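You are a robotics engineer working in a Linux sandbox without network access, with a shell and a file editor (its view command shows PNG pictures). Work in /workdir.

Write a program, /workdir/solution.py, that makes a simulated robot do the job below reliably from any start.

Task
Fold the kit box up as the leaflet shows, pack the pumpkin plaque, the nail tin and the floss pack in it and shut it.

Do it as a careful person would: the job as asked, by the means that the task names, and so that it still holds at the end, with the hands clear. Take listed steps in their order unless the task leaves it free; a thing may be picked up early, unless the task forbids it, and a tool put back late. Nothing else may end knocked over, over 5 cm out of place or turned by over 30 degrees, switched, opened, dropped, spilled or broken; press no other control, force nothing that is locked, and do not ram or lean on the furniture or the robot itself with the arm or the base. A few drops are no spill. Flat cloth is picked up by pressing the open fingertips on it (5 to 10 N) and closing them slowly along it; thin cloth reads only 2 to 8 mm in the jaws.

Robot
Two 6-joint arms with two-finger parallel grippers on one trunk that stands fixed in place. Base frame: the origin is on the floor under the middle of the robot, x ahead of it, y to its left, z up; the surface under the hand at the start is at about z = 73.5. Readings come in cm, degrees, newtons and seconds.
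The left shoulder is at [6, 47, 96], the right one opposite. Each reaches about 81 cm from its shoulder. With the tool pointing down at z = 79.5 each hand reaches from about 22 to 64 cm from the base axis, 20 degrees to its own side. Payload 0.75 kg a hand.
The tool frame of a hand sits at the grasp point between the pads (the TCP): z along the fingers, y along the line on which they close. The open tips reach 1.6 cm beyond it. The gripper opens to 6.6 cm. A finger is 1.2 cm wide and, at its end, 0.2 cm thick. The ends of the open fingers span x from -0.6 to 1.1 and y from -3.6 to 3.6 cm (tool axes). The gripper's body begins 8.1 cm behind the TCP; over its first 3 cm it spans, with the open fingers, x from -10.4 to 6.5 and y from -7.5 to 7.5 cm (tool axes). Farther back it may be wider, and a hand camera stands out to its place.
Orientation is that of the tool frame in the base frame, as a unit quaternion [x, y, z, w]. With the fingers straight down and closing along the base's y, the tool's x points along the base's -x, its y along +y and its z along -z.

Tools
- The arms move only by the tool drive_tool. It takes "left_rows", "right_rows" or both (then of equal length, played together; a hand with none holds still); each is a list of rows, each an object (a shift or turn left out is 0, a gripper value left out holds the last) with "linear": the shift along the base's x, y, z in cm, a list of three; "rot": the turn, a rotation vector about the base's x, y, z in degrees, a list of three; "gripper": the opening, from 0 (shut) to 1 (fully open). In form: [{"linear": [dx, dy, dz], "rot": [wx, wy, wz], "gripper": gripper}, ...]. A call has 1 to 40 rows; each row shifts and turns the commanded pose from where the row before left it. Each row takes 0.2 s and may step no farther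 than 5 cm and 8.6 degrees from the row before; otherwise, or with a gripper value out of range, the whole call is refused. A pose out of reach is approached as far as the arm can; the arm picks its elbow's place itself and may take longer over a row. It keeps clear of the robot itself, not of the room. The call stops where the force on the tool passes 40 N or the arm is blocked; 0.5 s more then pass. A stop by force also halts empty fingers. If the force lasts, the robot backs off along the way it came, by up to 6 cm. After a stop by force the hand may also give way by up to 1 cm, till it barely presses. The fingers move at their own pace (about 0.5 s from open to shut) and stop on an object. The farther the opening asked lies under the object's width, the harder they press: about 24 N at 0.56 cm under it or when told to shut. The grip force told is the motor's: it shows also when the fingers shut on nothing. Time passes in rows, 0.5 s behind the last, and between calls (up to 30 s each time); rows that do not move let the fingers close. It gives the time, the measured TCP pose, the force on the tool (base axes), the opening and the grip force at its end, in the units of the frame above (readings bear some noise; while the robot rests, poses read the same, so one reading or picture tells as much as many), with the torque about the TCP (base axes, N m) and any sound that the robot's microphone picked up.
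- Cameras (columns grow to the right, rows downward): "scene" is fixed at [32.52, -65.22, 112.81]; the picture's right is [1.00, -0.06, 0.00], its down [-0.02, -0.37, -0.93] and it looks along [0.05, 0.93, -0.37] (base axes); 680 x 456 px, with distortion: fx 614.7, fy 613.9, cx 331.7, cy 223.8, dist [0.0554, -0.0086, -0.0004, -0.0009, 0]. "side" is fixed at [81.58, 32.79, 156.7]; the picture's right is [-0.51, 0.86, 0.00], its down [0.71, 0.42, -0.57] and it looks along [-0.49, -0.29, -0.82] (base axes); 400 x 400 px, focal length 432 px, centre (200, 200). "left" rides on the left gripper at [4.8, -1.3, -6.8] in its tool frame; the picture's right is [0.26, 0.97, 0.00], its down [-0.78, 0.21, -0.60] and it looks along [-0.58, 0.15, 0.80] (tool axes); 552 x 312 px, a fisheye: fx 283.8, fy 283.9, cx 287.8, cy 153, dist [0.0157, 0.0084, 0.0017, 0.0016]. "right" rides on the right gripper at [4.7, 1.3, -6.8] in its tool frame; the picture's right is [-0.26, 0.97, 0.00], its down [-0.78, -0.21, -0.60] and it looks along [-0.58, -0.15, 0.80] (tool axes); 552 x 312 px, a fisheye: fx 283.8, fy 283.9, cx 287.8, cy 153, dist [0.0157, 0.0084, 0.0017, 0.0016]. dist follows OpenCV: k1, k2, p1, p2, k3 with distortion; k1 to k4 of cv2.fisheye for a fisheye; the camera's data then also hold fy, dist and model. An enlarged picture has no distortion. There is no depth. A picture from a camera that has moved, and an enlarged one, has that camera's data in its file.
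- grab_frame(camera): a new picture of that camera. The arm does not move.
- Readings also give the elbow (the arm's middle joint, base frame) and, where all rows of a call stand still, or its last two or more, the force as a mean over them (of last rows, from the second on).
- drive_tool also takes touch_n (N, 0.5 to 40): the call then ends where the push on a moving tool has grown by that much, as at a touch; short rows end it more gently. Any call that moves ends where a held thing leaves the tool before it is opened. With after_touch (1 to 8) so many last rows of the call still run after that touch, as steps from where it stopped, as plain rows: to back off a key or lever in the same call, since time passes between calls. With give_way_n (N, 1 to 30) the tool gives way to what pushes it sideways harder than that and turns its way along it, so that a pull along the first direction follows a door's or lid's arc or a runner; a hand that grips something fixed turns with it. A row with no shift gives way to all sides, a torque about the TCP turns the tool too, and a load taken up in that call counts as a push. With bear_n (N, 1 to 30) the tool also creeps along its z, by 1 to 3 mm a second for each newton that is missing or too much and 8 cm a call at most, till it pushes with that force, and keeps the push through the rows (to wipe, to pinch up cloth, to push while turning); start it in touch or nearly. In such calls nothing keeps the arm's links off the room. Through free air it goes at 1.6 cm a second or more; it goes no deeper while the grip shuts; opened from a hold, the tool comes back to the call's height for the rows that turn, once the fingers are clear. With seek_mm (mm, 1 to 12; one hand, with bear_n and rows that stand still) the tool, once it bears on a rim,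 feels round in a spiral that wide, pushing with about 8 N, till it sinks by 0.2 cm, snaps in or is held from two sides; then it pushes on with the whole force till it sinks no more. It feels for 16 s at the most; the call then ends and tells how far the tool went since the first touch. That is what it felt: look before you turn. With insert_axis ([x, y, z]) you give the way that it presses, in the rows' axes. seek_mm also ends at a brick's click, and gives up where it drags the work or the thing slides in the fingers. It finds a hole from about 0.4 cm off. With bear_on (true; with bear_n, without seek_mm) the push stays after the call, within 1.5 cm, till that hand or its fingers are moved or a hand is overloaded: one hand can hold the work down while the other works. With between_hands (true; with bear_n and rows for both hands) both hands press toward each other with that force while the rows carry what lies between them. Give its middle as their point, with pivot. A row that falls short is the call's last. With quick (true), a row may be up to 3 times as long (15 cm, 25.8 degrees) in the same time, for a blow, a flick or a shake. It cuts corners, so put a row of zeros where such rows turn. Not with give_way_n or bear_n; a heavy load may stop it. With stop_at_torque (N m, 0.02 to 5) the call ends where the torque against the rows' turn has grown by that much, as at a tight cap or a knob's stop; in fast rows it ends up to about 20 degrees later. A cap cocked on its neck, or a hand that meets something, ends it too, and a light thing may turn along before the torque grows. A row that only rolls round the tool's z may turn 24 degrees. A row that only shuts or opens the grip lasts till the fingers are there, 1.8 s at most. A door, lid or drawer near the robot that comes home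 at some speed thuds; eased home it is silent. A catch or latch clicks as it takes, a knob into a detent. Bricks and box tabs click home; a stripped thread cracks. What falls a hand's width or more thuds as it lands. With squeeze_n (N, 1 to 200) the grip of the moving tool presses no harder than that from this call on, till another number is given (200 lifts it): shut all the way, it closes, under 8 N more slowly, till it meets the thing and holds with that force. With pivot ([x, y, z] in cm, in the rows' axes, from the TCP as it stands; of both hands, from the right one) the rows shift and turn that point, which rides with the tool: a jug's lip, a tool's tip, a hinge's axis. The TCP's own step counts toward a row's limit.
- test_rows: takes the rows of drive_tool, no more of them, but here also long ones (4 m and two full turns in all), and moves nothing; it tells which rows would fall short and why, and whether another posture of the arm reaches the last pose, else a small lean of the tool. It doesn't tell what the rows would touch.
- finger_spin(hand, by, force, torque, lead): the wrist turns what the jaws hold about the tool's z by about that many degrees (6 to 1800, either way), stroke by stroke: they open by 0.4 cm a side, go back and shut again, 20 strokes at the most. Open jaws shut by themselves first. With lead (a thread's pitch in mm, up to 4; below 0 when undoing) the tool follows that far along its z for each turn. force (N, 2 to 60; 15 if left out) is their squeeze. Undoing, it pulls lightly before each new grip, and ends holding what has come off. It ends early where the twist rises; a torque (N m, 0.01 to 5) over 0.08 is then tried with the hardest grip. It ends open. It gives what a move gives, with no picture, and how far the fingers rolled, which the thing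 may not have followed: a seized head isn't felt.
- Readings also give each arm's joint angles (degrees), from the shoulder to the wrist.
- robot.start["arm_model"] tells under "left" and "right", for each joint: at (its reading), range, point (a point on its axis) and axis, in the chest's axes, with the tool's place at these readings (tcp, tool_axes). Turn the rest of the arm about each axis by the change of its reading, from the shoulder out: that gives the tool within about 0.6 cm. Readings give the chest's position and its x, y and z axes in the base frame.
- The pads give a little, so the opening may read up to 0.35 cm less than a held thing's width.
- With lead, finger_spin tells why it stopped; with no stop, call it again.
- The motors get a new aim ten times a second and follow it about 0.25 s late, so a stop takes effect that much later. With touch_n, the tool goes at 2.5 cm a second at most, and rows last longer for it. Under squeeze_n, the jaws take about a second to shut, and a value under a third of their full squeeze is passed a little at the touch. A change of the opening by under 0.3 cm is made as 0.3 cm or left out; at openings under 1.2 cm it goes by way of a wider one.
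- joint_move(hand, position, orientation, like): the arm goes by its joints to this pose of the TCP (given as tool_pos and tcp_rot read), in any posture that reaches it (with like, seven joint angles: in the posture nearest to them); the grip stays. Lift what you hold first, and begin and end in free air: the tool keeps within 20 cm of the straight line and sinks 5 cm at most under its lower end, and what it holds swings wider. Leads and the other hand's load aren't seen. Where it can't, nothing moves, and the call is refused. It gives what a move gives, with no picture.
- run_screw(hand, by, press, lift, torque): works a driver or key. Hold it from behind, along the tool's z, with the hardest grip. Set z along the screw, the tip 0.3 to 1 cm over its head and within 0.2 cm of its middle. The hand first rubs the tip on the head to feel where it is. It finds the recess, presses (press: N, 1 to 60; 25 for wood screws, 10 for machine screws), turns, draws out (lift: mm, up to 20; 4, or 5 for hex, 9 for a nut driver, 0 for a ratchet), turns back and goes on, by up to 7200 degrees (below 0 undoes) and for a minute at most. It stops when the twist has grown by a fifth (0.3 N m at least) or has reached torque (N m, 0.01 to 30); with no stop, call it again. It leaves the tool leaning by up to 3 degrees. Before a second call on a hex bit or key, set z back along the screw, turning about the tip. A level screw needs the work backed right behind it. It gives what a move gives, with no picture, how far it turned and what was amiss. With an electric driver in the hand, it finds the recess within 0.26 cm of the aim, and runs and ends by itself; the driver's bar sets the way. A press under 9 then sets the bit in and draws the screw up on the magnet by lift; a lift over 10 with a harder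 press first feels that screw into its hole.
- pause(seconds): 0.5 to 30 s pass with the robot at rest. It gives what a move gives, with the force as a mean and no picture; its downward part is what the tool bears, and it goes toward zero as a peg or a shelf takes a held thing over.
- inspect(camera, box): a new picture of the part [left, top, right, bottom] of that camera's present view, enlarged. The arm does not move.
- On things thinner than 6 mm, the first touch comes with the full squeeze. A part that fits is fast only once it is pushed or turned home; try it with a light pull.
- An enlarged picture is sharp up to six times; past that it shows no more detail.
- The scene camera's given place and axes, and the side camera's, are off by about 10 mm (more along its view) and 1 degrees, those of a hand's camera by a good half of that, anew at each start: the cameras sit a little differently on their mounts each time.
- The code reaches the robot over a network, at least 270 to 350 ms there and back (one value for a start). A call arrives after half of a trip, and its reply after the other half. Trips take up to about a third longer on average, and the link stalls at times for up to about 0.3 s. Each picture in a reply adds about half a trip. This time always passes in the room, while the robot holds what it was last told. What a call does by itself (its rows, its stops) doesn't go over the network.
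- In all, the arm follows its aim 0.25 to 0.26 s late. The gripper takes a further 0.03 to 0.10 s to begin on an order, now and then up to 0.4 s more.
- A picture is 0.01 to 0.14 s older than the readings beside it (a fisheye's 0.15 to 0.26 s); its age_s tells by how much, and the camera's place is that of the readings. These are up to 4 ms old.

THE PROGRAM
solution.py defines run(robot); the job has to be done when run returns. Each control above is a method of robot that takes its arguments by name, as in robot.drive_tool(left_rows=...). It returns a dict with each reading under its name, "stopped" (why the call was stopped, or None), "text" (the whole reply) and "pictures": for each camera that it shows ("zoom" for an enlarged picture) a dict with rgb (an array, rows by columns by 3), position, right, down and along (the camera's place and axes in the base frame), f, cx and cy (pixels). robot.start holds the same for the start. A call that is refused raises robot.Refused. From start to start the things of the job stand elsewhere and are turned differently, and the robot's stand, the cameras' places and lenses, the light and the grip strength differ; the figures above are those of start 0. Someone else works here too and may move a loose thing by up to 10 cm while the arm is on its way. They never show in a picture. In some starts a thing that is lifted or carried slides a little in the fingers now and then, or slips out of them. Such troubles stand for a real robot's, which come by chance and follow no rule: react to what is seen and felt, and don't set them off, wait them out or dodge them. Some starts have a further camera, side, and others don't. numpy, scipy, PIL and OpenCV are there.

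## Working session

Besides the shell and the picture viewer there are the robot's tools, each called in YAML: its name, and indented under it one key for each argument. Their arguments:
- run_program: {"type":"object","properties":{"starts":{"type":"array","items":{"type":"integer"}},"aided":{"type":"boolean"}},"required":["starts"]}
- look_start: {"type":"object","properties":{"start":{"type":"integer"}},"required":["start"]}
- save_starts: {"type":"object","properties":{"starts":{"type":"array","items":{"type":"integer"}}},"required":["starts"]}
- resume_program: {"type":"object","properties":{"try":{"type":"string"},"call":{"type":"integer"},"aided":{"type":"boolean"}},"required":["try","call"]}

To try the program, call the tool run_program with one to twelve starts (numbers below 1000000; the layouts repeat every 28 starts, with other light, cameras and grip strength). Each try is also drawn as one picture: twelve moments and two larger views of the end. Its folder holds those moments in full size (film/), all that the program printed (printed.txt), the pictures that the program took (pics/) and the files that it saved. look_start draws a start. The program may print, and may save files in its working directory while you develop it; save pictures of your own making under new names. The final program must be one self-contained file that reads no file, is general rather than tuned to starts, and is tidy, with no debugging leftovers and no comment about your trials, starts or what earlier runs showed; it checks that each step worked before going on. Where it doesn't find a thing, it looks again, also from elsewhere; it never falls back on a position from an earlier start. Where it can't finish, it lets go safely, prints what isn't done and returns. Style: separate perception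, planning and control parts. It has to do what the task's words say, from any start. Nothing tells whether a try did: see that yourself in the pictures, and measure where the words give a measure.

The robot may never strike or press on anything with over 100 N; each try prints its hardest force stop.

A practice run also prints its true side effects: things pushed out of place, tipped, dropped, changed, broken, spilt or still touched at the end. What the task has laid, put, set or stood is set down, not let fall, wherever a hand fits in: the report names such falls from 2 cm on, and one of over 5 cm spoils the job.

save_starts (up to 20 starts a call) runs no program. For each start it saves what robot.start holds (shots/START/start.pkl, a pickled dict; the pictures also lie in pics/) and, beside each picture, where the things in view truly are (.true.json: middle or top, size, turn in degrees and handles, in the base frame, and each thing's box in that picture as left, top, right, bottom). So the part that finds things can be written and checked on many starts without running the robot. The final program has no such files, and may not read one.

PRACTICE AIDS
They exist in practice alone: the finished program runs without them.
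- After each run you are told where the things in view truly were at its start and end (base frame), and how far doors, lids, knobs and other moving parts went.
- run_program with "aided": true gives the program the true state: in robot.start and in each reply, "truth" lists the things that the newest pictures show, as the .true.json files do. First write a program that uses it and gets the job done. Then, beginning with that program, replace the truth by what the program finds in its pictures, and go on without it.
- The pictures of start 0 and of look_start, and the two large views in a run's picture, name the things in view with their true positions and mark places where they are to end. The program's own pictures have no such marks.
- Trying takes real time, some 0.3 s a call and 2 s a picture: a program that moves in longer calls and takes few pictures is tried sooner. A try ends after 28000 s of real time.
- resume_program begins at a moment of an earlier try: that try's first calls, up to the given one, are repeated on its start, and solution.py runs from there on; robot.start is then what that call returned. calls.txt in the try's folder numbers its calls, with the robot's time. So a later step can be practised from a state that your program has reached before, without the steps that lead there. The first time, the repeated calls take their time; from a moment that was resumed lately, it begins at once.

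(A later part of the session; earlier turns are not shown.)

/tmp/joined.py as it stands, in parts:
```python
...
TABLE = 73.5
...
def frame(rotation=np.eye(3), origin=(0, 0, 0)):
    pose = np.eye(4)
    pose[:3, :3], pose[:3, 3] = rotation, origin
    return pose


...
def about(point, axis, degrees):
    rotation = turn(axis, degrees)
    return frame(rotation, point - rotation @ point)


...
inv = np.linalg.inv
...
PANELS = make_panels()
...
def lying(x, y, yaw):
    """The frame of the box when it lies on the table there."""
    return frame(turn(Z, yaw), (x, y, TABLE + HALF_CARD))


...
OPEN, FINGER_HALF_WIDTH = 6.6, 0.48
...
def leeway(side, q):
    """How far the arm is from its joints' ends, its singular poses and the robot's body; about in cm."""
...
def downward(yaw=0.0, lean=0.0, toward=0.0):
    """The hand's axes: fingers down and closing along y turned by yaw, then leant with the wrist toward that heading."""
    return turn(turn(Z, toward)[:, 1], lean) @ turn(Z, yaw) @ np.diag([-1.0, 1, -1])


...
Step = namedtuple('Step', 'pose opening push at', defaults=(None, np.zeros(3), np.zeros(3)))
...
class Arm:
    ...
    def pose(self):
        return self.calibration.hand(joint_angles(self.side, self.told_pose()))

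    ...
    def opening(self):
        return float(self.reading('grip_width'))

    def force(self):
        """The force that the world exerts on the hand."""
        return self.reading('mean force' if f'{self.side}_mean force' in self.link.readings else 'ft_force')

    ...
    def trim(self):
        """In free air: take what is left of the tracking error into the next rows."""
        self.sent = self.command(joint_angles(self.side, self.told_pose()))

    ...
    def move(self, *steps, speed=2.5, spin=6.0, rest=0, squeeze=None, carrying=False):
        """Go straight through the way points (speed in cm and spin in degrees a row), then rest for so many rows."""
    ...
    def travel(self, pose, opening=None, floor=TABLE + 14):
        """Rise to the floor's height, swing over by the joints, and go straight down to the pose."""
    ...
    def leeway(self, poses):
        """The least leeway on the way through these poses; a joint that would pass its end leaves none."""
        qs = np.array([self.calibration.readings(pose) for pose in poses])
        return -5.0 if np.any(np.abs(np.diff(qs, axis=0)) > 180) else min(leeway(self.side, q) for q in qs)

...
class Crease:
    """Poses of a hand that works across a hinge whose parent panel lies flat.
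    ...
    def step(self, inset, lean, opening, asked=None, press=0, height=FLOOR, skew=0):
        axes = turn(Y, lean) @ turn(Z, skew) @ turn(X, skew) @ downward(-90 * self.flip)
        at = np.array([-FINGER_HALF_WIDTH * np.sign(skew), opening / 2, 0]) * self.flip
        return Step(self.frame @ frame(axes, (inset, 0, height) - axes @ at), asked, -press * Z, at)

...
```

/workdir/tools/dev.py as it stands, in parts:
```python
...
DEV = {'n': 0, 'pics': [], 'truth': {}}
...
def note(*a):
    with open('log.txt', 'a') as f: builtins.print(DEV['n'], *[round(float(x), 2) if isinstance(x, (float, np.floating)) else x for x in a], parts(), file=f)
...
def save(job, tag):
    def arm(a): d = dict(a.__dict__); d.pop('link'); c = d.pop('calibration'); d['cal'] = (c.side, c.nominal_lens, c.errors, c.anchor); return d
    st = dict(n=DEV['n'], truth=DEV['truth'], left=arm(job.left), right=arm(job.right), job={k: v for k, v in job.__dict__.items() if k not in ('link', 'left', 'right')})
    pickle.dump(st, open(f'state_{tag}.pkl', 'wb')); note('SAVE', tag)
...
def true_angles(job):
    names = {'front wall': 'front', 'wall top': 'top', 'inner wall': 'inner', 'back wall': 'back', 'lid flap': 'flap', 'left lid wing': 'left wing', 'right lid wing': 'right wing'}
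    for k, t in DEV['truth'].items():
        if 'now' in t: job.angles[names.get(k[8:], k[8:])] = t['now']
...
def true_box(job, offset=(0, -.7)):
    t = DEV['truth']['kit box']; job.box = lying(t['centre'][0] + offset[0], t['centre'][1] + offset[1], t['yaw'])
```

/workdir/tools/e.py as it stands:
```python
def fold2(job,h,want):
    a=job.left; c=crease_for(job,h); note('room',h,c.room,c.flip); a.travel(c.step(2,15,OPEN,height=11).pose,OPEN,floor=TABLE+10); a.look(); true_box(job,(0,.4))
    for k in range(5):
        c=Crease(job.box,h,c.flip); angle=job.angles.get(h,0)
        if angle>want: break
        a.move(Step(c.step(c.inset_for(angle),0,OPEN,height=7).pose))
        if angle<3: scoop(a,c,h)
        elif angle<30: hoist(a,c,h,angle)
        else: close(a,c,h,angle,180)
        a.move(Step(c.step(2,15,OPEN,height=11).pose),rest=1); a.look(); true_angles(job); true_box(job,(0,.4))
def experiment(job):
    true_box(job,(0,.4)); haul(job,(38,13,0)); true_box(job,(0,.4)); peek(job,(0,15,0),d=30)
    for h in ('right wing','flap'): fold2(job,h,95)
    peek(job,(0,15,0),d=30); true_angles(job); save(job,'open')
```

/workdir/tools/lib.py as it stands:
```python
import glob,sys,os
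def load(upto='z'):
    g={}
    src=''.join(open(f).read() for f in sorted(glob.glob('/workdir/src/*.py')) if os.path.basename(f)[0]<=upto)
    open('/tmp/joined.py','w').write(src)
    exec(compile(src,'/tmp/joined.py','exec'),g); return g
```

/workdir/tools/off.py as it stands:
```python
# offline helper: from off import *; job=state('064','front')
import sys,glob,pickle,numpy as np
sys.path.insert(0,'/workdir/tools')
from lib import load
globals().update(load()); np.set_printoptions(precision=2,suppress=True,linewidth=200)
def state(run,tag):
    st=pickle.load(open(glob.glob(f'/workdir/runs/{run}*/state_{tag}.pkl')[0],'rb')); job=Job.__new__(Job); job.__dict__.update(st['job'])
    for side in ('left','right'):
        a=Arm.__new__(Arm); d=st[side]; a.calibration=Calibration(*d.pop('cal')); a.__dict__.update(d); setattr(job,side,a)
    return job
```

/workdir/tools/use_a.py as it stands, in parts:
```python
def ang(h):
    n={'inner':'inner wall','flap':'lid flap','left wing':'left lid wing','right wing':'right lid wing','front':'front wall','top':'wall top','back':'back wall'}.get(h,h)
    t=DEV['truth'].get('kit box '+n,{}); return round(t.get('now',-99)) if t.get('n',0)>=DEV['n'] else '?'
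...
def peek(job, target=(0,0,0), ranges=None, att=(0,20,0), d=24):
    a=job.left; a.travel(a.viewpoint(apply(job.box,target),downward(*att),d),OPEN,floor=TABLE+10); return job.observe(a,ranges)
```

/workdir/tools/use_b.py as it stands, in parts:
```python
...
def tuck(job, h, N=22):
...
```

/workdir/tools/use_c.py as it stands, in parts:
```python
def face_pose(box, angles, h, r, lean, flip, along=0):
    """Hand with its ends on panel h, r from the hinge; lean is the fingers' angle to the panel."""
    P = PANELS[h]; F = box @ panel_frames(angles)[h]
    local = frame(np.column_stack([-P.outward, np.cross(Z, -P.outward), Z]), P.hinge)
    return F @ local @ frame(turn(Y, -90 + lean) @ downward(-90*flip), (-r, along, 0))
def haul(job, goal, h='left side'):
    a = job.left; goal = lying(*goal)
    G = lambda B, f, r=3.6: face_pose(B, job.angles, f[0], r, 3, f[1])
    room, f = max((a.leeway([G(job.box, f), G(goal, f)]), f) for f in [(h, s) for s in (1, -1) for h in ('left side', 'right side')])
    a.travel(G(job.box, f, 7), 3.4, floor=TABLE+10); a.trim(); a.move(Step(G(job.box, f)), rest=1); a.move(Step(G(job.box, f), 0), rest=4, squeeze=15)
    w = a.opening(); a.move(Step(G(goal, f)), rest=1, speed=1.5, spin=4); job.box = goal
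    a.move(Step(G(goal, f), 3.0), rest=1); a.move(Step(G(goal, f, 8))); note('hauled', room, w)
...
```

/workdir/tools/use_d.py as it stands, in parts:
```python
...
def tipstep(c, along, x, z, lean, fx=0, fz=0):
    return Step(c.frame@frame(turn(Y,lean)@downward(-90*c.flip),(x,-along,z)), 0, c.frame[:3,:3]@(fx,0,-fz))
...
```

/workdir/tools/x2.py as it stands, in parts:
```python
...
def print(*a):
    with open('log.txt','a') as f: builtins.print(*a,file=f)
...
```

resume_program:
  try: "066_start16"
  call: 695
  aided: true

```text
start 16: the program ran to its end; ended at 1486 s after 15 calls; force stops 0; side effects: kit lid is still touched; kit right dust is still touched; picture: runs/067_start16/film.png
truly, at the start (base frame, cm): kit box middle [35.7, 11.0, 73.6], turned 5.0 degrees; pumpkin plaque middle [47.9, -13.1, 74.3], turned -20.0 degrees; kit box inside top [35.7, 11.2, 73.8], turned 5.0 degrees; nail tin middle [25.0, -16.9, 74.3], turned -88.0 degrees; floss pack middle [33.8, -16.2, 74.3], turned 161.0 degrees; kit box left side middle [25.4, 10.2, 73.6], turned to -0.0 degrees (shut 90.0, open 0.0); kit box front wall middle [36.5, 0.7, 73.6], turned to -0.0 degrees (shut 90.0, open 0.0); kit box back wall middle [34.8, 21.3, 73.6], turned to -0.0 degrees (shut 90.0, open 0.0); string pin middle [30.8, -23.6, 75.9], turned -90.0 degrees; kit box right side middle [46.0, 11.9, 73.6], turned to -0.0 degrees (shut 90.0, open 0.0); string pin middle [26.8, -23.6, 75.9], turned -90.0 degrees; kit box left front ear middle [26.3, -0.1, 73.6], turned to -0.0 degrees (shut 90.0, open 0.0); string pin middle [34.8, -23.6, 75.9], turned -90.0 degrees; kit box wall top middle [36.8, -2.2, 73.6], turned to -0.0 degrees (shut 90.0,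 open 0.0); kit box left back ear middle [24.6, 20.4, 73.6], turned to 0.0 degrees (shut 90.0, open 0.0); string pin middle [38.8, -23.6, 75.9], turned -90.0 degrees
truly, at the end (base frame, cm): kit box middle [37.7, 12.4, 73.7], turned 0.0 degrees; pumpkin plaque middle [47.9, -13.1, 74.3], turned -20.0 degrees; kit box inside top [37.6, 12.6, 73.8], turned 0.0 degrees; nail tin middle [25.0, -16.9, 74.3], turned -88.0 degrees; floss pack middle [33.8, -16.2, 74.3], turned 161.0 degrees; kit box right lid wing middle [44.2, 32.9, 75.6], turned to 103.9 degrees (shut 90.0, open 0.0); kit box lid middle [37.5, 32.5, 73.6], turned to 0.0 degrees (shut 90.0, open 0.0); kit box lid flap middle [37.5, 41.6, 74.6], turned to 26.5 degrees (shut 90.0, open 0.0); kit box left lid wing middle [30.6, 32.8, 75.6], turned to 99.1 degrees (shut 90.0, open 0.0); kit box back wall middle [37.6, 22.7, 73.6], turned to -0.0 degrees (shut 90.0, open 0.0); kit box right back ear middle [42.6, 21.2, 76.2], turned to 60.3 degrees (shut 90.0, open 0.0); kit box left back ear middle [32.5, 21.2, 76.3], turned to 60.1 degrees (shut 90.0, open 0.0); kit box right side middle [45.2, 12.5, 76.3], turned to 91.4 degrees (shut 90.0, open 0.0); kit box left side middle [30.0, 12.4, 76.3], turned to 89.5 degrees (shut 90.0, open 0.0); string pin middle [34.8, -28.4, 75.9], turned -90.0 degrees; string pin middle [30.8, -28.4, 75.9], turned -90.0 degrees
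truly, parts that move: kit box left side turns from 90 (shut) to 0 (open) degrees: -0 at the start, -0 to 89.5 on the way, 89.5 at the end; kit box front wall turns from 90 (shut) to 0 (open) degrees: -0 at the start, -0 to 89.5 on the way, 89.5 at the end; kit box back wall turns from 90 (shut) to 0 (open) degrees: -0 at the start, -0.2 to 0.3 on the way, -0 at the end; kit box right side turns from 90 (shut) to 0 (open) degrees: -0 at the start, -0 to 91.4 on the way, 91.4 at the end; kit box left front ear turns from 90 (shut) to 0 (open) degrees: -0 at the start, -0 to -0 on the way, -0 at the end; kit box wall top turns from 90 (shut) to 0 (open) degrees: -0 at the start, -0 to 92.8 on the way, 92.7 at the end; kit box left back ear turns from 90 (shut) to 0 (open) degrees: 0 at the start, 0 to 60.1 on the way, 60.1 at the end; kit box inner wall turns from 90 (shut) to 0 (open) degrees: 86.4 at the start, 86.4 to 86.4 on the way, 86.4 at the end
```

```bash
cd /workdir; Q='(.be|.fe|.s|fw|wt|iw)' tools/lg 1
```

```text
== 067_start16
701 hauled 6.02 0.22 [37.5,12.3 0 llw=99? rlw=66 lf=26?]
703 seen [37.66 12.71 0.43] {} 0.89 138 [37.5,12.3 0 llw=99 rlw=66 lf=26?]
703 room right wing 1.15 -1 [37.5,12.3 0 llw=99 rlw=66 lf=26?]
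710 FAIL Trouble("the left hand fell short: row 1 (row 1: the arm can't take that pose from this posture; short by 0.5 cm and 2.0 degrees)") [('experiment', 1034), ('fold2', 1030), ('close', 885), ('bear', 637), ('move', 617), ('s
```

```bash
cd /workdir/tools; python3 - <<'E'
from off import *
job=state('066','flap'); a=job.left
def room(B,h):
    best=-9
    for f in (1,-1):
        c=Crease(B,h,f); P=[c.step(1.5,l,6).pose for l in (0,12,24,35,46)]+[c.step(4,l,w).pose for l,w in ((38,2.5),(25,4),(10,2.5),(0,6.6))]
        best=max(best,a.leeway(P))
    return best
for x in (34,38,42):
  for y in (6,12,18):
    print(x,y,[(yaw,[round(float(room(lying(x,y,yaw),h)),1) for h in ('left wing','right wing','flap')]) for yaw in (-15,0,15,30)])
E
```

```text
34 6 [(-15, [4.9, 0.4, 6.7]), (0, [-0.5, 2.0, 4.8]), (15, [-4.5, 1.1, 1.9]), (30, [-5.0, -3.5, -3.3])]
34 12 [(-15, [4.0, -0.9, 6.5]), (0, [-0.5, 0.7, 4.3]), (15, [-4.5, 1.1, 1.9]), (30, [-5.0, -3.5, -3.3])]
34 18 [(-15, [3.4, -4.4, 6.2]), (0, [-0.5, -0.7, 4.1]), (15, [-4.5, 1.1, 1.9]), (30, [-8.4, -3.5, -4.2])]
38 6 [(-15, [3.9, -0.1, 5.7]), (0, [3.3, 2.0, 5.9]), (15, [-1.4, 3.8, 4.0]), (30, [-4.5, 0.5, -0.4])]
38 12 [(-15, [4.8, -1.2, 6.8]), (0, [3.3, 0.6, 5.4]), (15, [-1.4, 2.3, 3.4]), (30, [-4.4, 0.5, -0.4])]
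38 18 [(-15, [4.5, -3.6, 7.4]), (0, [3.0, -0.7, 5.3]), (15, [-1.4, 1.0, 3.1]), (30, [-4.4, 0.5, -0.7])]
42 6 [(-15, [2.2, -0.0, 4.7]), (0, [4.9, 2.2, 5.6]), (15, [2.3, 4.0, 5.1]), (30, [-1.2, 4.5, 3.2])]
42 12 [(-15, [3.3, -1.6, 5.8]), (0, [4.8, 0.9, 6.7]), (15, [2.3, 2.5, 4.5]), (30, [-1.2, 3.9, 2.9])]
42 18 [(-15, [4.0, -2.4, 6.6]), (0, [4.1, -0.5, 6.5]), (15, [2.3, 1.2, 4.3]), (30, [-1.2, 2.8, 2.3])]
```

```bash
cd /workdir; sed -i 's/haul(job,(38,13,0))/haul(job,(40,10,14))/' tools/e.py; python3 tools/mk.py 066 flap
```

```text
/workdir/runs/066_start16/state_flap.pkl call 695
```

resume_program:
  try: "066_start16"
  call: 695
  aided: true

```text
start 16: the program ran to its end; ended at 1509 s after 24 calls; force stops 0; side effects: kit lid is still touched; kit right dust is still touched; picture: runs/068_start16/film.png
truly, at the start (base frame, cm): kit box middle [35.7, 11.0, 73.6], turned 5.0 degrees; pumpkin plaque middle [47.9, -13.1, 74.3], turned -20.0 degrees; kit box inside top [35.7, 11.2, 73.8], turned 5.0 degrees; nail tin middle [25.0, -16.9, 74.3], turned -88.0 degrees; floss pack middle [33.8, -16.2, 74.3], turned 161.0 degrees; kit box left side middle [25.4, 10.2, 73.6], turned to -0.0 degrees (shut 90.0, open 0.0); kit box front wall middle [36.5, 0.7, 73.6], turned to -0.0 degrees (shut 90.0, open 0.0); kit box back wall middle [34.8, 21.3, 73.6], turned to -0.0 degrees (shut 90.0, open 0.0); string pin middle [30.8, -23.6, 75.9], turned -90.0 degrees; kit box right side middle [46.0, 11.9, 73.6], turned to -0.0 degrees (shut 90.0, open 0.0); string pin middle [26.8, -23.6, 75.9], turned -90.0 degrees; kit box left front ear middle [26.3, -0.1, 73.6], turned to -0.0 degrees (shut 90.0, open 0.0); string pin middle [34.8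, -23.6, 75.9], turned -90.0 degrees; kit box wall top middle [36.8, -2.2, 73.6], turned to -0.0 degrees (shut 90.0, open 0.0); kit box left back ear middle [24.6, 20.4, 73.6], turned to 0.0 degrees (shut 90.0, open 0.0); string pin middle [38.8, -23.6, 75.9], turned -90.0 degrees
truly, at the end (base frame, cm): kit box middle [39.3, 9.4, 73.7], turned 13.0 degrees; pumpkin plaque middle [47.9, -13.1, 74.3], turned -20.0 degrees; kit box inside top [39.3, 9.5, 73.8], turned 13.0 degrees; nail tin middle [25.0, -16.9, 74.3], turned -88.0 degrees; floss pack middle [33.8, -16.2, 74.3], turned 161.0 degrees; kit box lid middle [34.9, 29.0, 73.6], turned to 0.0 degrees (shut 90.0, open 0.0); kit box right lid wing middle [40.1, 30.5, 74.4], turned to 158.2 degrees (shut 90.0, open 0.0); kit box lid flap middle [32.9, 37.9, 74.6], turned to 26.4 degrees (shut 90.0, open 0.0); kit box left lid wing middle [28.1, 27.8, 75.7], turned to 96.8 degrees (shut 90.0, open 0.0); kit box back wall middle [37.1, 19.4, 73.6], turned to -0.0 degrees (shut 90.0, open 0.0); kit box right back ear middle [42.3, 19.0, 76.2], turned to 60.3 degrees (shut 90.0, open 0.0); kit box left back ear middle [32.4, 16.8, 76.3], turned to 60.1 degrees (shut 90.0, open 0.0); kit box right side middle [46.7, 11.0, 76.3], turned to 91.4 degrees (shut 90.0, open 0.0); kit box left side middle [31.8, 7.7, 76.3], turned to 89.5 degrees (shut 90.0, open 0.0); string pin middle [34.8, -28.4, 75.9], turned -90.0 degrees; string pin middle [30.8, -28.4, 75.9], turned -90.0 degrees
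truly, parts that move: kit box left side turns from 90 (shut) to 0 (open) degrees: -0 at the start, -0 to 89.5 on the way, 89.5 at the end; kit box front wall turns from 90 (shut) to 0 (open) degrees: -0 at the start, -0 to 89.5 on the way, 89.5 at the end; kit box back wall turns from 90 (shut) to 0 (open) degrees: -0 at the start, -0.1 to -0 on the way, -0 at the end; kit box right side turns from 90 (shut) to 0 (open) degrees: -0 at the start, -0 to 91.4 on the way, 91.4 at the end; kit box left front ear turns from 90 (shut) to 0 (open) degrees: -0 at the start, -0 to -0 on the way, -0 at the end; kit box wall top turns from 90 (shut) to 0 (open) degrees: -0 at the start, -0 to 92.7 on the way, 92.7 at the end; kit box left back ear turns from 90 (shut) to 0 (open) degrees: 0 at the start, 0 to 60.1 on the way, 60.1 at the end; kit box lid flap turns from 90 (shut) to 0 (open) degrees: 26.5 at the start, 26.4 to 26.5 on the way, 26.4 at the end
```

```bash
cd /workdir; Q='(.be|.fe|.s|fw|wt|iw)' tools/lg 1
```

```text
== 068_start16
701 hauled 5.15 0.22 [39.9,9.4 14 llw=99? rlw=66 lf=26?]
703 seen [40.04 9.78 13.79] {} 0.84 174 [39.9,9.4 14 llw=99 rlw=66 lf=26?]
703 room right wing 2.88 -1 [39.9,9.4 14 llw=99 rlw=66 lf=26?]
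711 right wing close 4.22 | 103 u3.9 w4.5 g0 N12 (96,24,5.1) | 116 u3.0 w2.8 g0 N35 (131,38,3.2) | 162 u4.2 w1.5 g14 N17 (165,23,1.7) [39.1,9.5 13 llw=97 rlw=162 lf=26]
719 FAIL MemoryError((81656196765977,), dtype('int64')) [('experiment', 1034), ('fold2', 1030), ('close', 885), ('bear', 637), ('move', 610)] [39.3,9.4 13 llw=97 rlw=158 lf=26]
```

```bash
cd /workdir; sed -i 's/close(a,c,h,angle,180)/close(a,c,h,angle,177)/' tools/e.py; python3 tools/mk.py 066 flap
```

```text
/workdir/runs/066_start16/state_flap.pkl call 695
```

resume_program:
  try: "066_start16"
  call: 695
  aided: true

```text
start 16: the program ran to its end; ended at 1588 s after 62 calls; force stops 0; side effects: none; picture: runs/069_start16/film.png
truly, at the start (base frame, cm): kit box middle [35.7, 11.0, 73.6], turned 5.0 degrees; pumpkin plaque middle [47.9, -13.1, 74.3], turned -20.0 degrees; kit box inside top [35.7, 11.2, 73.8], turned 5.0 degrees; nail tin middle [25.0, -16.9, 74.3], turned -88.0 degrees; floss pack middle [33.8, -16.2, 74.3], turned 161.0 degrees; kit box left side middle [25.4, 10.2, 73.6], turned to -0.0 degrees (shut 90.0, open 0.0); kit box front wall middle [36.5, 0.7, 73.6], turned to -0.0 degrees (shut 90.0, open 0.0); kit box back wall middle [34.8, 21.3, 73.6], turned to -0.0 degrees (shut 90.0, open 0.0); string pin middle [30.8, -23.6, 75.9], turned -90.0 degrees; kit box right side middle [46.0, 11.9, 73.6], turned to -0.0 degrees (shut 90.0, open 0.0); string pin middle [26.8, -23.6, 75.9], turned -90.0 degrees; kit box left front ear middle [26.3, -0.1, 73.6], turned to -0.0 degrees (shut 90.0, open 0.0); string pin middle [34.8, -23.6, 75.9], turned -90.0 degrees; kit box wall top middle [36.8, -2.2, 73.6], turned to -0.0 degrees (shut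 90.0, open 0.0); kit box left back ear middle [24.6, 20.4, 73.6], turned to 0.0 degrees (shut 90.0, open 0.0); string pin middle [38.8, -23.6, 75.9], turned -90.0 degrees
truly, at the end (base frame, cm): kit box middle [42.2, 11.5, 73.7], turned 13.0 degrees; pumpkin plaque middle [47.9, -13.1, 74.3], turned -20.0 degrees; kit box inside top [42.2, 11.7, 73.8], turned 13.0 degrees; nail tin middle [25.0, -16.9, 74.3], turned -88.0 degrees; floss pack middle [33.8, -16.2, 74.3], turned 161.0 degrees; kit box left back ear middle [35.3, 18.9, 76.3], turned to 60.1 degrees (shut 90.0, open 0.0); kit box left lid wing middle [30.9, 29.9, 75.6], turned to 99.0 degrees (shut 90.0, open 0.0); kit box right back ear middle [45.2, 21.2, 76.2], turned to 60.5 degrees (shut 90.0, open 0.0); kit box back wall middle [39.9, 21.6, 73.6], turned to -0.0 degrees (shut 90.0, open 0.0); kit box lid middle [37.7, 31.1, 73.6], turned to -0.0 degrees (shut 90.0, open 0.0); kit box right lid wing middle [44.3, 33.0, 75.6], turned to 101.0 degrees (shut 90.0, open 0.0); kit box left side middle [34.7, 9.8, 76.3], turned to 89.5 degrees (shut 90.0, open 0.0); kit box lid flap middle [36.2, 37.7, 75.8], turned to 100.6 degrees (shut 90.0, open 0.0); string pin middle [34.8, -28.4, 75.9], turned -90.0 degrees; string pin middle [30.8, -28.4, 75.9], turned -90.0 degrees; string pin middle [38.8, -28.4, 75.9], turned -90.0 degrees
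truly, parts that move: kit box left side turns from 90 (shut) to 0 (open) degrees: -0 at the start, -0 to 89.5 on the way, 89.5 at the end; kit box front wall turns from 90 (shut) to 0 (open) degrees: -0 at the start, -0 to 89.5 on the way, 89.5 at the end; kit box back wall turns from 90 (shut) to 0 (open) degrees: -0 at the start, -0.1 to -0 on the way, -0 at the end; kit box right side turns from 90 (shut) to 0 (open) degrees: -0 at the start, -0 to 91.4 on the way, 91.4 at the end; kit box left front ear turns from 90 (shut) to 0 (open) degrees: -0 at the start, -0 to -0 on the way, -0 at the end; kit box wall top turns from 90 (shut) to 0 (open) degrees: -0 at the start, -0 to 92.7 on the way, 92.7 at the end; kit box left back ear turns from 90 (shut) to 0 (open) degrees: 0 at the start, 0 to 60.1 on the way, 60.1 at the end; kit box lid flap turns from 90 (shut) to 0 (open) degrees: 26.5 at the start, 26.4 to 172 on the way, 100.6 at the end
```

```bash
cd /workdir; Q='(.be|.fe|.s|fw|wt|iw)' tools/lg 1
```

```text
== 069_start16
701 hauled 5.15 0.22 [39.8,9.4 14 llw=99? rlw=66 lf=26?]
703 seen [39.94 9.83 13.81] {} 0.8 166 [39.8,9.4 14 llw=99 rlw=66 lf=26?]
703 room right wing 2.86 -1 [39.8,9.4 14 llw=99 rlw=66 lf=26?]
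711 right wing close 4.22 | 104 u4.0 w4.5 g0 N11 (95,23,5.1) | 141 u4.0 w2.7 g0 N19 (129,38,3.3) | 167 u4.1 w1.4 g0 N18 (163,26,1.8) [39.7,9.6 14 llw=99 rlw=167 lf=26]
720 right wing close 5.29 | 131 u5.1 w4.2 g0 N19 (120,30,4.6) | 158 u5.1 w2.7 g0 N11 (149,25,3.3) | 172 u5.1 w1.9 g0 N30 (177,2,2.5) [39.4,9.5 14 llw=99 rlw=172 lf=26]
723 room flap 4.8 -1 [42.4,10.1 14 llw=99 rlw=101 lf=26]
734 flap hoist 2.09 | 47 u1.8 w5.2 g6 N21 | 67 u1.6 w4.5 g0 N21 | 88 u1.1 w3.6 g0 N21 [0 0 -0.54] [42.5,10.1 14 llw=99 rlw=101 lf=88]
743 flap close 3.05 | 84 u2.4 w3.6 g0 N19 (82,10,4.2) | 127 u2.3 w2.1 g0 N18 (122,38,2.7) | 153 u2.2 w1.1 g16 N24 (157,38,1.3) [42.7,9.2 14 llw=99 rlw=101 lf=153]
752 flap close 5.12 | 116 u4.6 w4.3 g0 N16 (113,30,4.9) | 152 u4.4 w2.5 g0 N17 (147,27,3.2) | 172 u4.4 w2.0 g7 N25 (177,2,2.3) [42.8,8.7 13 llw=99 rlw=101 lf=172]
757 seen [42.32 11.81 12.86] {} 0.68 130 [42.2,11.5 13 llw=99 rlw=101 lf=101]
757 SAVE open [42.2,11.5 13 llw=99 rlw=101 lf=101]
```

```bash
cd /workdir
cat > tools/use_e.py <<'E'
def lid_log(job, tag=''):
    t = DEV['truth']; g = lambda k: round(t.get('kit box '+k, {}).get('now', -99)); B = inv(job.box)
    note(tag, f"b{ang('back')} l{ang('lid')} f{ang('flap')} w{ang('left wing')},{ang('right wing')} e{ang('left back ear')},{ang('right back ear')}", 'L', (B@job.left.pose())[1:3,3].round(1), (B[:3,:3]@job.left.force()).round(), 'R', (B[:3,:3]@job.right.force()).round())
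def hold_ridge(job, x=0, N=20):
    a = job.right; W = [(0.5,9,-50),(1.8,6.3,-50),(2.0,5.4,-50,0,6),(2.0,5.1,-50,1,N)]
    room, f = max((a.leeway([tipstep(Crease(job.box,'front',f), x, *w).pose for w in W]), f) for f in (1,-1)); c = Crease(job.box,'front',f)
    a.travel(tipstep(c,x,*W[0]).pose, 0); a.trim(); a.move(*[tipstep(c,x,*w) for w in W[1:]], speed=.8, rest=1); note('hold', room, f); job.hold = (f, x)
def leave_ridge(job):
    a = job.right; f, x = job.hold; c = Crease(job.box,'front',f); a.move(*[tipstep(c,x,*w) for w in [(2,5.3,-50),(1.6,6.2,-50),(-3,7.5,-50),(-6,12,-40)]])
def lift_lid(job, h='left wing', top=92):
    a = job.left; s = np.sign(PANELS[h].hinge[0])
    def G(theta, flip, r=2.4):
        p = face_pose(np.eye(4), {h: job.angles[h]}, h, r, 0, flip); tip = p[:3,3]
        return job.box @ about(PANELS['back'].hinge, X, theta) @ about(tip, X, -38) @ p
    room, f = max((a.leeway([G(t, f) for t in range(0, top, 15)]), f) for f in (1,-1)); note('lift', room, f)
    back = lambda p, d: p @ frame(origin=-d*Z)
    a.travel(back(G(0,f),6), 3.0, floor=TABLE+10); a.trim(); a.move(Step(G(0,f)), rest=1); a.move(Step(G(0,f),0), rest=4, squeeze=15); lid_log(job, a.opening())
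    for lo, hi in ((0,10),(10,20),(20,35),(35,55),(55,75),(75,top)):
        a.move(*[Step(G(t,f)) for t in np.linspace(lo,hi,5)[1:]], rest=1); lid_log(job, hi)
    a.move(*[Step(G(t,f)) for t in np.linspace(top,55,9)], rest=1); lid_log(job)
    a.move(Step(G(55,f),3), rest=2); a.move(Step(back(G(55,f),7)), rest=1); lid_log(job)
def lid_step(job, yaw, b, l, s, lean, N=0, x=0):
    t = np.radians(b+l); d, n = np.array([0,np.cos(t),np.sin(t)]), np.array([0,np.sin(t),-np.cos(t)])
    off = .15 + .48*abs(np.cos(np.radians(b+l-90+lean))) + max(0, (14.25-s)*np.tan(np.radians(17-(b+l-90+lean))))
    P = np.array([x, 7.65+5.3*np.cos(np.radians(b)), 5.3*np.sin(np.radians(b))]) + s*d + off*n
    return Step(job.box @ frame(downward(yaw, lean, 90), P), OPEN, job.box[:3,:3]@(-N*n))
def push_lid(job):
    a = job.left; W = [(36,0,10.5,45),(48,0,10.5,45),(60,0,10,45),(70,1,9,45),(80,2,8,45),(88,5,7,45,2),(90,14,6,42,3),(90,25,5.5,35,3),(90,40,5.5,25,2),(90,50,6,18,2),(90,58,6.5,15,2),(90,66,7.5,12,1),(90,73,8.5,8,1),(90,80,9.5,5,1),(90,86,10,0,1),(90,90,10.5,0,6),(90,90,10.5,0,14),(90,90,10.5,0,24)]
    room, yaw = max((a.leeway([lid_step(job, y, *w).pose for w in W]), y) for y in (90,-90)); note('push', room, yaw)
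    first = lid_step(job, yaw, *W[0]).pose
    a.travel(first @ frame(origin=-7*Z), OPEN, floor=TABLE+24); a.move(Step(first), rest=1); a.trim()
    for k, w in enumerate(W[1:]):
        a.move(lid_step(job, yaw, *w), speed=1.2, rest=1); lid_log(job, w[:2])
        if w[1] == 58: leave_ridge(job); lid_log(job); save(job, 'nearly')
    a.move(lid_step(job, yaw, 90,90,10.5,0), Step(frame(origin=6*Z)@lid_step(job, yaw, 90,90,10.5,0).pose), rest=1); lid_log(job)
E
cat > tools/e.py <<'E'
def experiment(job):
    true_box(job,(0,.4)); haul(job,(37,13,0)); peek(job,(0,15,0),d=30); true_box(job,(0,.4)); hold_ridge(job); save(job,'held')
    lift_lid(job); save(job,'lifted'); push_lid(job); peek(job); save(job,'shut')
E
python3 tools/mk.py 069 open
```

```text
/workdir/runs/069_start16/state_open.pkl call 757
```

resume_program:
  try: "069_start16"
  call: 757
  aided: true

```text
start 16: the program ran to its end; ended at 1686 s after 45 calls; force stops 0; side effects: none; picture: runs/070_start16/film.png
truly, at the start (base frame, cm): kit box middle [35.7, 11.0, 73.6], turned 5.0 degrees; pumpkin plaque middle [47.9, -13.1, 74.3], turned -20.0 degrees; kit box inside top [35.7, 11.2, 73.8], turned 5.0 degrees; nail tin middle [25.0, -16.9, 74.3], turned -88.0 degrees; floss pack middle [33.8, -16.2, 74.3], turned 161.0 degrees; kit box left side middle [25.4, 10.2, 73.6], turned to -0.0 degrees (shut 90.0, open 0.0); kit box front wall middle [36.5, 0.7, 73.6], turned to -0.0 degrees (shut 90.0, open 0.0); kit box back wall middle [34.8, 21.3, 73.6], turned to -0.0 degrees (shut 90.0, open 0.0); string pin middle [30.8, -23.6, 75.9], turned -90.0 degrees; kit box right side middle [46.0, 11.9, 73.6], turned to -0.0 degrees (shut 90.0, open 0.0); string pin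 middle [26.8, -23.6, 75.9], turned -90.0 degrees; kit box left front ear middle [26.3, -0.1, 73.6], turned to -0.0 degrees (shut 90.0, open 0.0); string pin middle [34.8, -23.6, 75.9], turned -90.0 degrees; kit box wall top middle [36.8, -2.2, 73.6], turned to -0.0 degrees (shut 90.0, open 0.0); kit box left back ear middle [24.6, 20.4, 73.6], turned to 0.0 degrees (shut 90.0, open 0.0); string pin middle [38.8, -23.6, 75.9], turned -90.0 degrees
truly, at the end (base frame, cm): kit box middle [37.2, -14.9, 73.7], turned 0.0 degrees; pumpkin plaque middle [48.2, -13.2, 74.3], turned -17.0 degrees; kit box inside top [37.2, -14.7, 73.8], turned 0.0 degrees; nail tin middle [25.0, -16.9, 74.3], turned -88.0 degrees; floss pack middle [33.9, -24.4, 74.3], turned -180.0 degrees; kit box lid flap middle [37.2, 6.8, 84.8], turned to 97.7 degrees (shut 90.0, open 0.0); kit box lid middle [37.2, 3.3, 78.6], turned to 43.4 degrees (shut 90.0, open 0.0); kit box right lid wing middle [44.0, 2.2, 80.2], turned to 100.9 degrees (shut 90.0, open 0.0); kit box left lid wing middle [29.7, 2.2, 80.2], turned to 80.6 degrees (shut 90.0, open 0.0); kit box left back ear middle [32.1, -6.1, 76.3], turned to 60.8 degrees (shut 90.0, open 0.0); kit box right back ear middle [42.0, -6.8, 76.3], turned to 75.7 degrees (shut 90.0, open 0.0); kit box back wall middle [37.2, -4.5, 73.7], turned to -0.0 degrees (shut 90.0, open 0.0); kit box left side middle [29.5, -14.9, 76.3], turned to 89.3 degrees (shut 90.0, open 0.0); kit box right side middle [44.9, -14.9, 76.3], turned to 90.0 degrees (shut 90.0, open 0.0); kit box wall top middle [37.2, -22.2, 78.9], turned to 91.1 degrees (shut 90.0, open 0.0); kit box inner wall middle [37.2, -21.8, 76.3], turned to 88.1 degrees (shut 90.0, open 0.0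)
truly, parts that move: kit box left side turns from 90 (shut) to 0 (open) degrees: -0 at the start, -0 to 90.3 on the way, 89.3 at the end; kit box front wall turns from 90 (shut) to 0 (open) degrees: -0 at the start, -0 to 90.6 on the way, 90.5 at the end; kit box back wall turns from 90 (shut) to 0 (open) degrees: -0 at the start, -4.9 to 4.9 on the way, -0 at the end; kit box right side turns from 90 (shut) to 0 (open) degrees: -0 at the start, -0 to 91.4 on the way, 90 at the end; kit box left front ear turns from 90 (shut) to 0 (open) degrees: -0 at the start, -0 to 90.9 on the way, 90.9 at the end; kit box wall top turns from 90 (shut) to 0 (open) degrees: -0 at the start, -0 to 94.7 on the way, 91.1 at the end; kit box left back ear turns from 90 (shut) to 0 (open) degrees: 0 at the start, 0 to 60.8 on the way, 60.8 at the end; kit box lid flap turns from 90 (shut) to 0 (open) degrees: 26.5 at the start, 26.4 to 172 on the way, 97.7 at the end
```

```bash
cd /workdir; tools/lg 1 | sed -E 's/ [a-z]+=[-0-9?]*//g'
```

```text
== 070_start16
763 hauled 5.04 0.22 [37.1,12.6 0]
765 seen [37.07 13.61 -0.98] {} 0.59 104 [37.1,12.6 0]
767 hold 5.07 1 [37.1,12.6 0]
767 SAVE held [37.1,12.6 0]
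767 lift 1.54 -1 [37.1,12.6 0]
770 0.27 b? l0 f100 w97,101 e60,? L [21.5 2.4] [0 0 2] R [-1 -4 24] [37.1,12.6 0]
771 10 b? l5 f99 w96,101 e60,? L [21.1 4.8] [0 2 -5] R [-3 -6 29] [37.2,12.7 -1 t1]
772 20 b? l12 f99 w96,101 e60,? L [20.3 6.9] [0 4 -6] R [-5 -11 29] [37.2,12.9 -1 t3]
773 35 b? l25 f99 w95,101 e60,? L [18.6 9.7] [-3 7 -2] R [-4 -11 30] [37.3,12.9 -1 t6]
774 55 b5 l46 f100 w94,? e60,? L [14.8 12.6] [-6 12 -1] R [-3 -10 23] [37.4,12.9 0 t9]
775 75 b5 l67 f99 w94,? e60,? L [9.7 14.1] [-6 12 0] R [-2 -11 22] [37.6,12.7 2 t14]
776 92 b5 l84 f98 w94,? e60,? L [5.2 14 ] [-6 12 2] R [0 -10 22] [37.7,12.5 4 t19]
777 b-5 l55 f98 w96,? e60,? L [13.2 13.1] [3 -3 1] R [4 1 19] [37.7,12.6 2 t12]
779 b? l39 f98 w96,101 e60,? L [11.6 19.5] [-1 -1 -3] R [2 -1 19] [37.7,12.6 2 t12]
779 SAVE lifted [37.7,12.6 2 t12]
779 push 7.45 90 [37.7,12.6 2 t12]
782 (48, 0) b0 l40 f98 w96,101 e?,? L [19.3 10.9] [-0 1 -2] R [0 -3 20] [37.6,12.7 2 t12]
783 (60, 0) b4 l56 f98 w96,101 e?,? L [16 13] [-1 1 -2] R [1 -4 19] [37.6,12.7 2 t12]
784 (70, 1) b5 l74 f98 w96,101 e?,? L [13 13.5] [0 1 -2] R [0 -4 20] [37.6,12.7 2 t13]
785 (80, 2) b5 l91 f98 w96,101 e60,61 L [10.4 13.1] [-3 2 1] R [1 -3 21] [37.6,12.7 2 t13]
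786 (88, 5) b5 l98 f98 w82,101 e60,96 L [8.9 12.5] [-5 11 7] R [-2 -10 24] [37.6,12.4 2 t16]
787 (90, 14) b5 l98 f98 w81,101 e60,96 L [8.9 11.4] [-7 27 15] R [0 -11 27] [38.3,11.7 2 t12]
788 (90, 25) b? l86 f98 w?,101 e61,76 L [4.9 10.4] [-1 1 0] R [1 -2 6] [36.6,4.1 2]
789 (90, 40) b? l92 f98 w81,101 e?,76 L [4 9.8] [-3 2 0] R [0 -1 6] [36.6,4.1 2]
790 (90, 50) b? l96 f98 w81,101 e?,86 L [3.3 9.3] [-3 5 1] R [0 -1 6] [36.7,4.1 2]
791 (90, 58) b? l97 f98 w?,101 e61,96 L [3 8.8] [-3 8 1] R [1 -3 10] [36.7,4.0 2]
792 b0 l55 f98 w81,101 e61,76 L [2.1 9 ] [-2 2 0] R [0 0 -3] [37.0,-6.7 -1]
792 SAVE nearly [37.0,-6.7 -1]
793 (90, 66) b0 l57 f98 w81,101 e61,76 L [0.7 8.7] [-2 2 1] R [1 -1 -3] [37.2,-7.9 -1]
794 (90, 73) b0 l59 f98 w81,101 e61,76 L [-0.5 8.1] [-3 3 0] R [0 0 -3] [37.3,-8.9 0]
795 (90, 80) b0 l61 f98 w81,101 e61,76 L [-1.7 7.2] [-3 3 1] R [1 0 -2] [37.3,-10.0 0]
796 (90, 86) b0 l54 f98 w81,101 e61,76 L [-2.4 6.4] [-4 3 1] R [0 0 -3] [37.4,-12.5 0]
797 (90, 90) b0 l47 f98 w81,101 e61,76 L [-2.4 5.3] [-1 7 4] R [-1 0 -3] [37.4,-14.0 0]
798 (90, 90) b0 l44 f98 w81,101 e61,76 L [-2.1 4.8] [0 3 4] R [0 1 -2] [37.4,-14.4 0]
799 (90, 90) b0 l38 f98 w81,101 e61,76 L [-1.5 3.7] [2 2 4] R [-1 -1 -1] [37.2,-14.9 0]
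800 b0 l43 f98 w81,101 e61,76 L [-2.9 11.5] [-1 -0 -2] R [0 -0 -4] [37.2,-14.9 0]
802 seen [37.52 13.85 -0.04] {} 0.03 8 [37.2,-14.9 0]
802 SAVE shut [37.2,-14.9 0]
```

```bash
cd /workdir
cat > tools/e.py <<'E'
def experiment(job):
    true_box(job,(0,.4)); haul(job,(37,13,0)); peek(job,(0,8,0),d=30); true_box(job,(0,.4)); true_angles(job)
    for h in ('left back ear','right back ear'): tuck(job,h); peek(job,(0,8,0),d=30); true_box(job,(0,.4)); true_angles(job)
    save(job,'tucked'); hold_ridge(job); save(job,'held')
    lift_lid(job); save(job,'lifted'); push_lid(job); peek(job); save(job,'shut')
E
python3 tools/mk.py 069 open
```

```text
/workdir/runs/069_start16/state_open.pkl call 757
```

resume_program:
  try: "069_start16"
  call: 757
  aided: true

```text
start 16: the program ran to its end; ended at 1740 s after 69 calls; force stops 0; side effects: kit lid is still touched; picture: runs/071_start16/film.png
truly, at the start (base frame, cm): kit box middle [35.7, 11.0, 73.6], turned 5.0 degrees; pumpkin plaque middle [47.9, -13.1, 74.3], turned -20.0 degrees; kit box inside top [35.7, 11.2, 73.8], turned 5.0 degrees; nail tin middle [25.0, -16.9, 74.3], turned -88.0 degrees; floss pack middle [33.8, -16.2, 74.3], turned 161.0 degrees; kit box left side middle [25.4, 10.2, 73.6], turned to -0.0 degrees (shut 90.0, open 0.0); kit box front wall middle [36.5, 0.7, 73.6], turned to -0.0 degrees (shut 90.0, open 0.0); kit box back wall middle [34.8, 21.3, 73.6], turned to -0.0 degrees (shut 90.0, open 0.0); string pin middle [30.8, -23.6, 75.9], turned -90.0 degrees; kit box right side middle [46.0, 11.9, 73.6], turned to -0.0 degrees (shut 90.0, open 0.0); string pin middle [26.8, -23.6, 75.9], turned -90.0 degrees; kit box left front ear middle [26.3,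 -0.1, 73.6], turned to -0.0 degrees (shut 90.0, open 0.0); string pin middle [34.8, -23.6, 75.9], turned -90.0 degrees; kit box wall top middle [36.8, -2.2, 73.6], turned to -0.0 degrees (shut 90.0, open 0.0); kit box left back ear middle [24.6, 20.4, 73.6], turned to 0.0 degrees (shut 90.0, open 0.0); string pin middle [38.8, -23.6, 75.9], turned -90.0 degrees
truly, at the end (base frame, cm): kit box middle [36.2, 4.1, 73.7], turned 1.0 degrees; pumpkin plaque middle [47.9, -13.1, 74.3], turned -20.0 degrees; kit box inside top [36.2, 4.2, 73.8], turned 1.0 degrees; nail tin middle [25.0, -16.9, 74.3], turned -88.0 degrees; floss pack middle [33.8, -16.2, 74.3], turned 161.0 degrees; kit box lid middle [36.1, 9.2, 84.4], turned to 56.0 degrees (shut 90.0, open 0.0); kit box lid flap middle [36.2, 3.4, 88.5], turned to 99.2 degrees (shut 90.0, open 0.0); kit box wall top middle [36.3, -3.3, 78.9], turned to 93.3 degrees (shut 90.0, open 0.0); kit box left lid wing middle [29.2, 7.3, 83.5], turned to 97.1 degrees (shut 90.0, open 0.0); kit box inner wall middle [36.3, -2.9, 76.3], turned to 85.9 degrees (shut 90.0, open 0.0); kit box front wall middle [36.3, -3.6, 76.3], turned to 89.5 degrees (shut 90.0, open 0.0); kit box right lid wing middle [43.0, 7.5, 83.5], turned to 100.7 degrees (shut 90.0, open 0.0); kit box left front ear middle [31.6, -3.4, 76.3], turned to 89.6 degrees (shut 90.0, open 0.0); kit box back wall middle [36.1, 12.6, 76.2], turned to 70.9 degrees (shut 90.0, open 0.0); kit box left back ear middle [31.4, 11.3, 76.3], turned to 90.9 degrees (shut 90.0, open 0.0); kit box right side middle [43.8, 4.2, 76.3], turned to 90.0 degrees (shut 90.0, open 0.0)
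truly, parts that move: kit box left side turns from 90 (shut) to 0 (open) degrees: -0 at the start, -0 to 90.7 on the way, 90 at the end; kit box front wall turns from 90 (shut) to 0 (open) degrees: -0 at the start, -0 to 90.5 on the way, 89.5 at the end; kit box back wall turns from 90 (shut) to 0 (open) degrees: -0 at the start, -0 to 90.8 on the way, 70.9 at the end; kit box right side turns from 90 (shut) to 0 (open) degrees: -0 at the start, -0 to 91.4 on the way, 90 at the end; kit box left front ear turns from 90 (shut) to 0 (open) degrees: -0 at the start, -0 to 90.5 on the way, 89.6 at the end; kit box wall top turns from 90 (shut) to 0 (open) degrees: -0 at the start, -0 to 94.7 on the way, 93.3 at the end; kit box left back ear turns from 90 (shut) to 0 (open) degrees: 0 at the start, 0 to 172 on the way, 90.9 at the end; kit box left lid wing turns from 90 (shut) to 0 (open) degrees: 99 at the start, 96.4 to 100 on the way, 97.1 at the end
```

```bash
cd /workdir; tools/lg 1 | sed -E 's/ [a-z]+=[-0-9?]*//g'
```

```text
== 071_start16
763 hauled 5.04 0.22 [37.0,12.4 0]
765 seen [37.15 12.71 -0.2 ] {} 0.79 155 [37.0,12.4 0]
773 left back ear -1 7.24 60 91 | 92 91 w4.1/4.2 | 144 91 w3.0/3.0 | 163 91 w4.3/4.4 | 172 89 w5.7/6.3 [36.8,12.9 0]
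777 seen [37.18 12.46 -1.78] {} 0.57 115 [37.2,12.0 -1]
785 right back ear -1 4.28 60 91 | 96 91 w4.2/4.2 | 154 91 w3.0/3.1 | 162 91 w4.3/4.4 | 172 89 w5.8/6.3 [37.1,12.3 -1]
789 seen [37.55 12.19 -0.89] {} 0.56 90 [37.4,11.8 -1]
789 SAVE tucked [37.4,11.8 -1]
791 hold 5.33 1 [37.4,11.8 -1]
791 SAVE held [37.4,11.8 -1]
791 lift 1.29 -1 [37.4,11.8 -1]
794 0.3 b0 l0 f100 w100,101 e?,? L [21.5 2.3] [0 -0 7] R [-1 -2 22] [37.4,11.8 -1]
795 10 b8 l1 f100 w97,101 e?,? L [21 4.8] [-2 0 -4] R [-1 -3 23] [37.5,11.9 -2 t1]
796 20 b16 l3 f99 w96,101 e?,? L [20.2 7 ] [-0 1 -5] R [-1 -5 25] [37.5,11.9 -2 t1]
797 35 b? l6 f99 w96,101 e89,? L [18.1 9.8] [-3 3 -1] R [-1 -2 24] [37.5,11.9 -2 t1]
798 55 b? l6 f99 w97,101 e89,? L [14.2 12.7] [-3 4 -0] R [-0 -2 22] [37.5,11.9 -2 t1]
799 75 b? l3 f99 w98,101 e89,? L [9.3 14.1] [-4 4 0] R [-0 -3 21] [37.5,11.9 -2]
800 92 b? l2 f99 w98,101 e90,? L [4.9 14 ] [-4 7 0] R [0 -1 22] [37.5,11.9 -2]
801 b? l0 f98 w97,101 e90,? L [13.8 12.9] [4 -2 -1] R [-0 -1 22] [37.5,11.9 -2]
803 b? l0 f98 w97,? e90,98 L [11.7 19.5] [0 1 -1] R [-1 -2 21] [37.5,11.9 -2]
803 SAVE lifted [37.5,11.9 -2]
803 push 7.64 90 [37.5,11.9 -2]
806 (48, 0) b? l-1 f98 w97,101 e?,98 L [19.5 10.9] [1 0 -2] R [-3 -7 26] [37.6,11.6 -2]
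807 (60, 0) b59 l0 f98 w97,101 e?,? L [16.2 12.9] [1 0 -2] R [-2 -5 24] [37.6,11.6 -2]
808 (70, 1) b69 l1 f98 w97,101 e?,? L [13.2 13.4] [-1 0 -2] R [-2 -6 24] [37.6,11.6 -2]
809 (80, 2) b78 l2 f98 w97,101 e?,? L [10.5 13 ] [-3 2 0] R [-2 -5 24] [37.6,11.6 -2]
810 (88, 5) b90 l3 f98 w97,101 e?,? L [7.7 12.4] [-3 2 2] R [-1 -4 24] [37.6,11.6 -2]
811 (90, 14) b90 l14 f98 w97,101 e91,? L [6.3 11.2] [-1 4 1] R [-2 -4 24] [37.6,11.6 -2]
812 (90, 25) b91 l25 f98 w97,101 e94,98 L [5.3 10.5] [-3 3 2] R [-1 -5 24] [37.6,11.6 -2]
813 (90, 40) b91 l39 f98 w97,101 e94,98 L [4.2 9.8] [-4 3 2] R [-0 -4 23] [37.6,11.6 -2]
814 (90, 50) b91 l48 f98 w97,101 e94,98 L [3.4 9.4] [-3 4 0] R [-1 -4 21] [37.6,11.6 -2]
815 (90, 58) b91 l56 f98 w97,101 e95,98 L [2.5 9 ] [-3 4 -0] R [-0 -3 23] [37.6,11.6 -2]
816 b91 l55 f98 w97,101 e95,98 L [2.3 9 ] [-4 3 1] R [-0 0 -2] [37.6,11.3 -2]
816 SAVE nearly [37.6,11.3 -2]
817 (90, 66) b91 l59 f98 w97,101 e95,98 L [1 8.7] [-4 4 1] R [-0 -0 -2] [37.7,10.3 -1]
818 (90, 73) b91 l64 f98 w97,101 e95,98 L [-0.3 8.1] [-3 4 2] R [-0 -0 -2] [37.9,9.3 0]
819 (90, 80) b91 l72 f98 w97,101 e95,98 L [-1.5 7.4] [-2 4 2] R [1 -0 -3] [37.9,8.4 0]
820 (90, 86) b91 l72 f98 w97,101 e96,98 L [-2.3 7.4] [-4 8 16] R [0 1 -3] [38.3,7.6 0]
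821 (90, 90) b91 l72 f98 w97,101 e98,98 L [-2.7 7.4] [-7 12 27] R [0 1 -2] [38.5,7.3 0]
822 (90, 90) b91 l72 f98 w97,101 e99,99 L [-2.7 7.4] [-2 7 34] R [-0 -0 -2] [38.5,7.3 0]
823 (90, 90) b91 l92 f99 w97,101 e98,98 L [-2.3 5.2] [2 -1 20] R [0 0 -2] [38.0,7.8 1]
824 b80 l57 f99 w97,101 e92,92 L [-2.8 11.5] [0 -0 -2] R [0 1 -2] [38.1,6.4 0]
826 seen [37.88 12.44 0.83] {} 0.19 49 [36.2,4.1 1]
826 SAVE shut [36.2,4.1 1]
```

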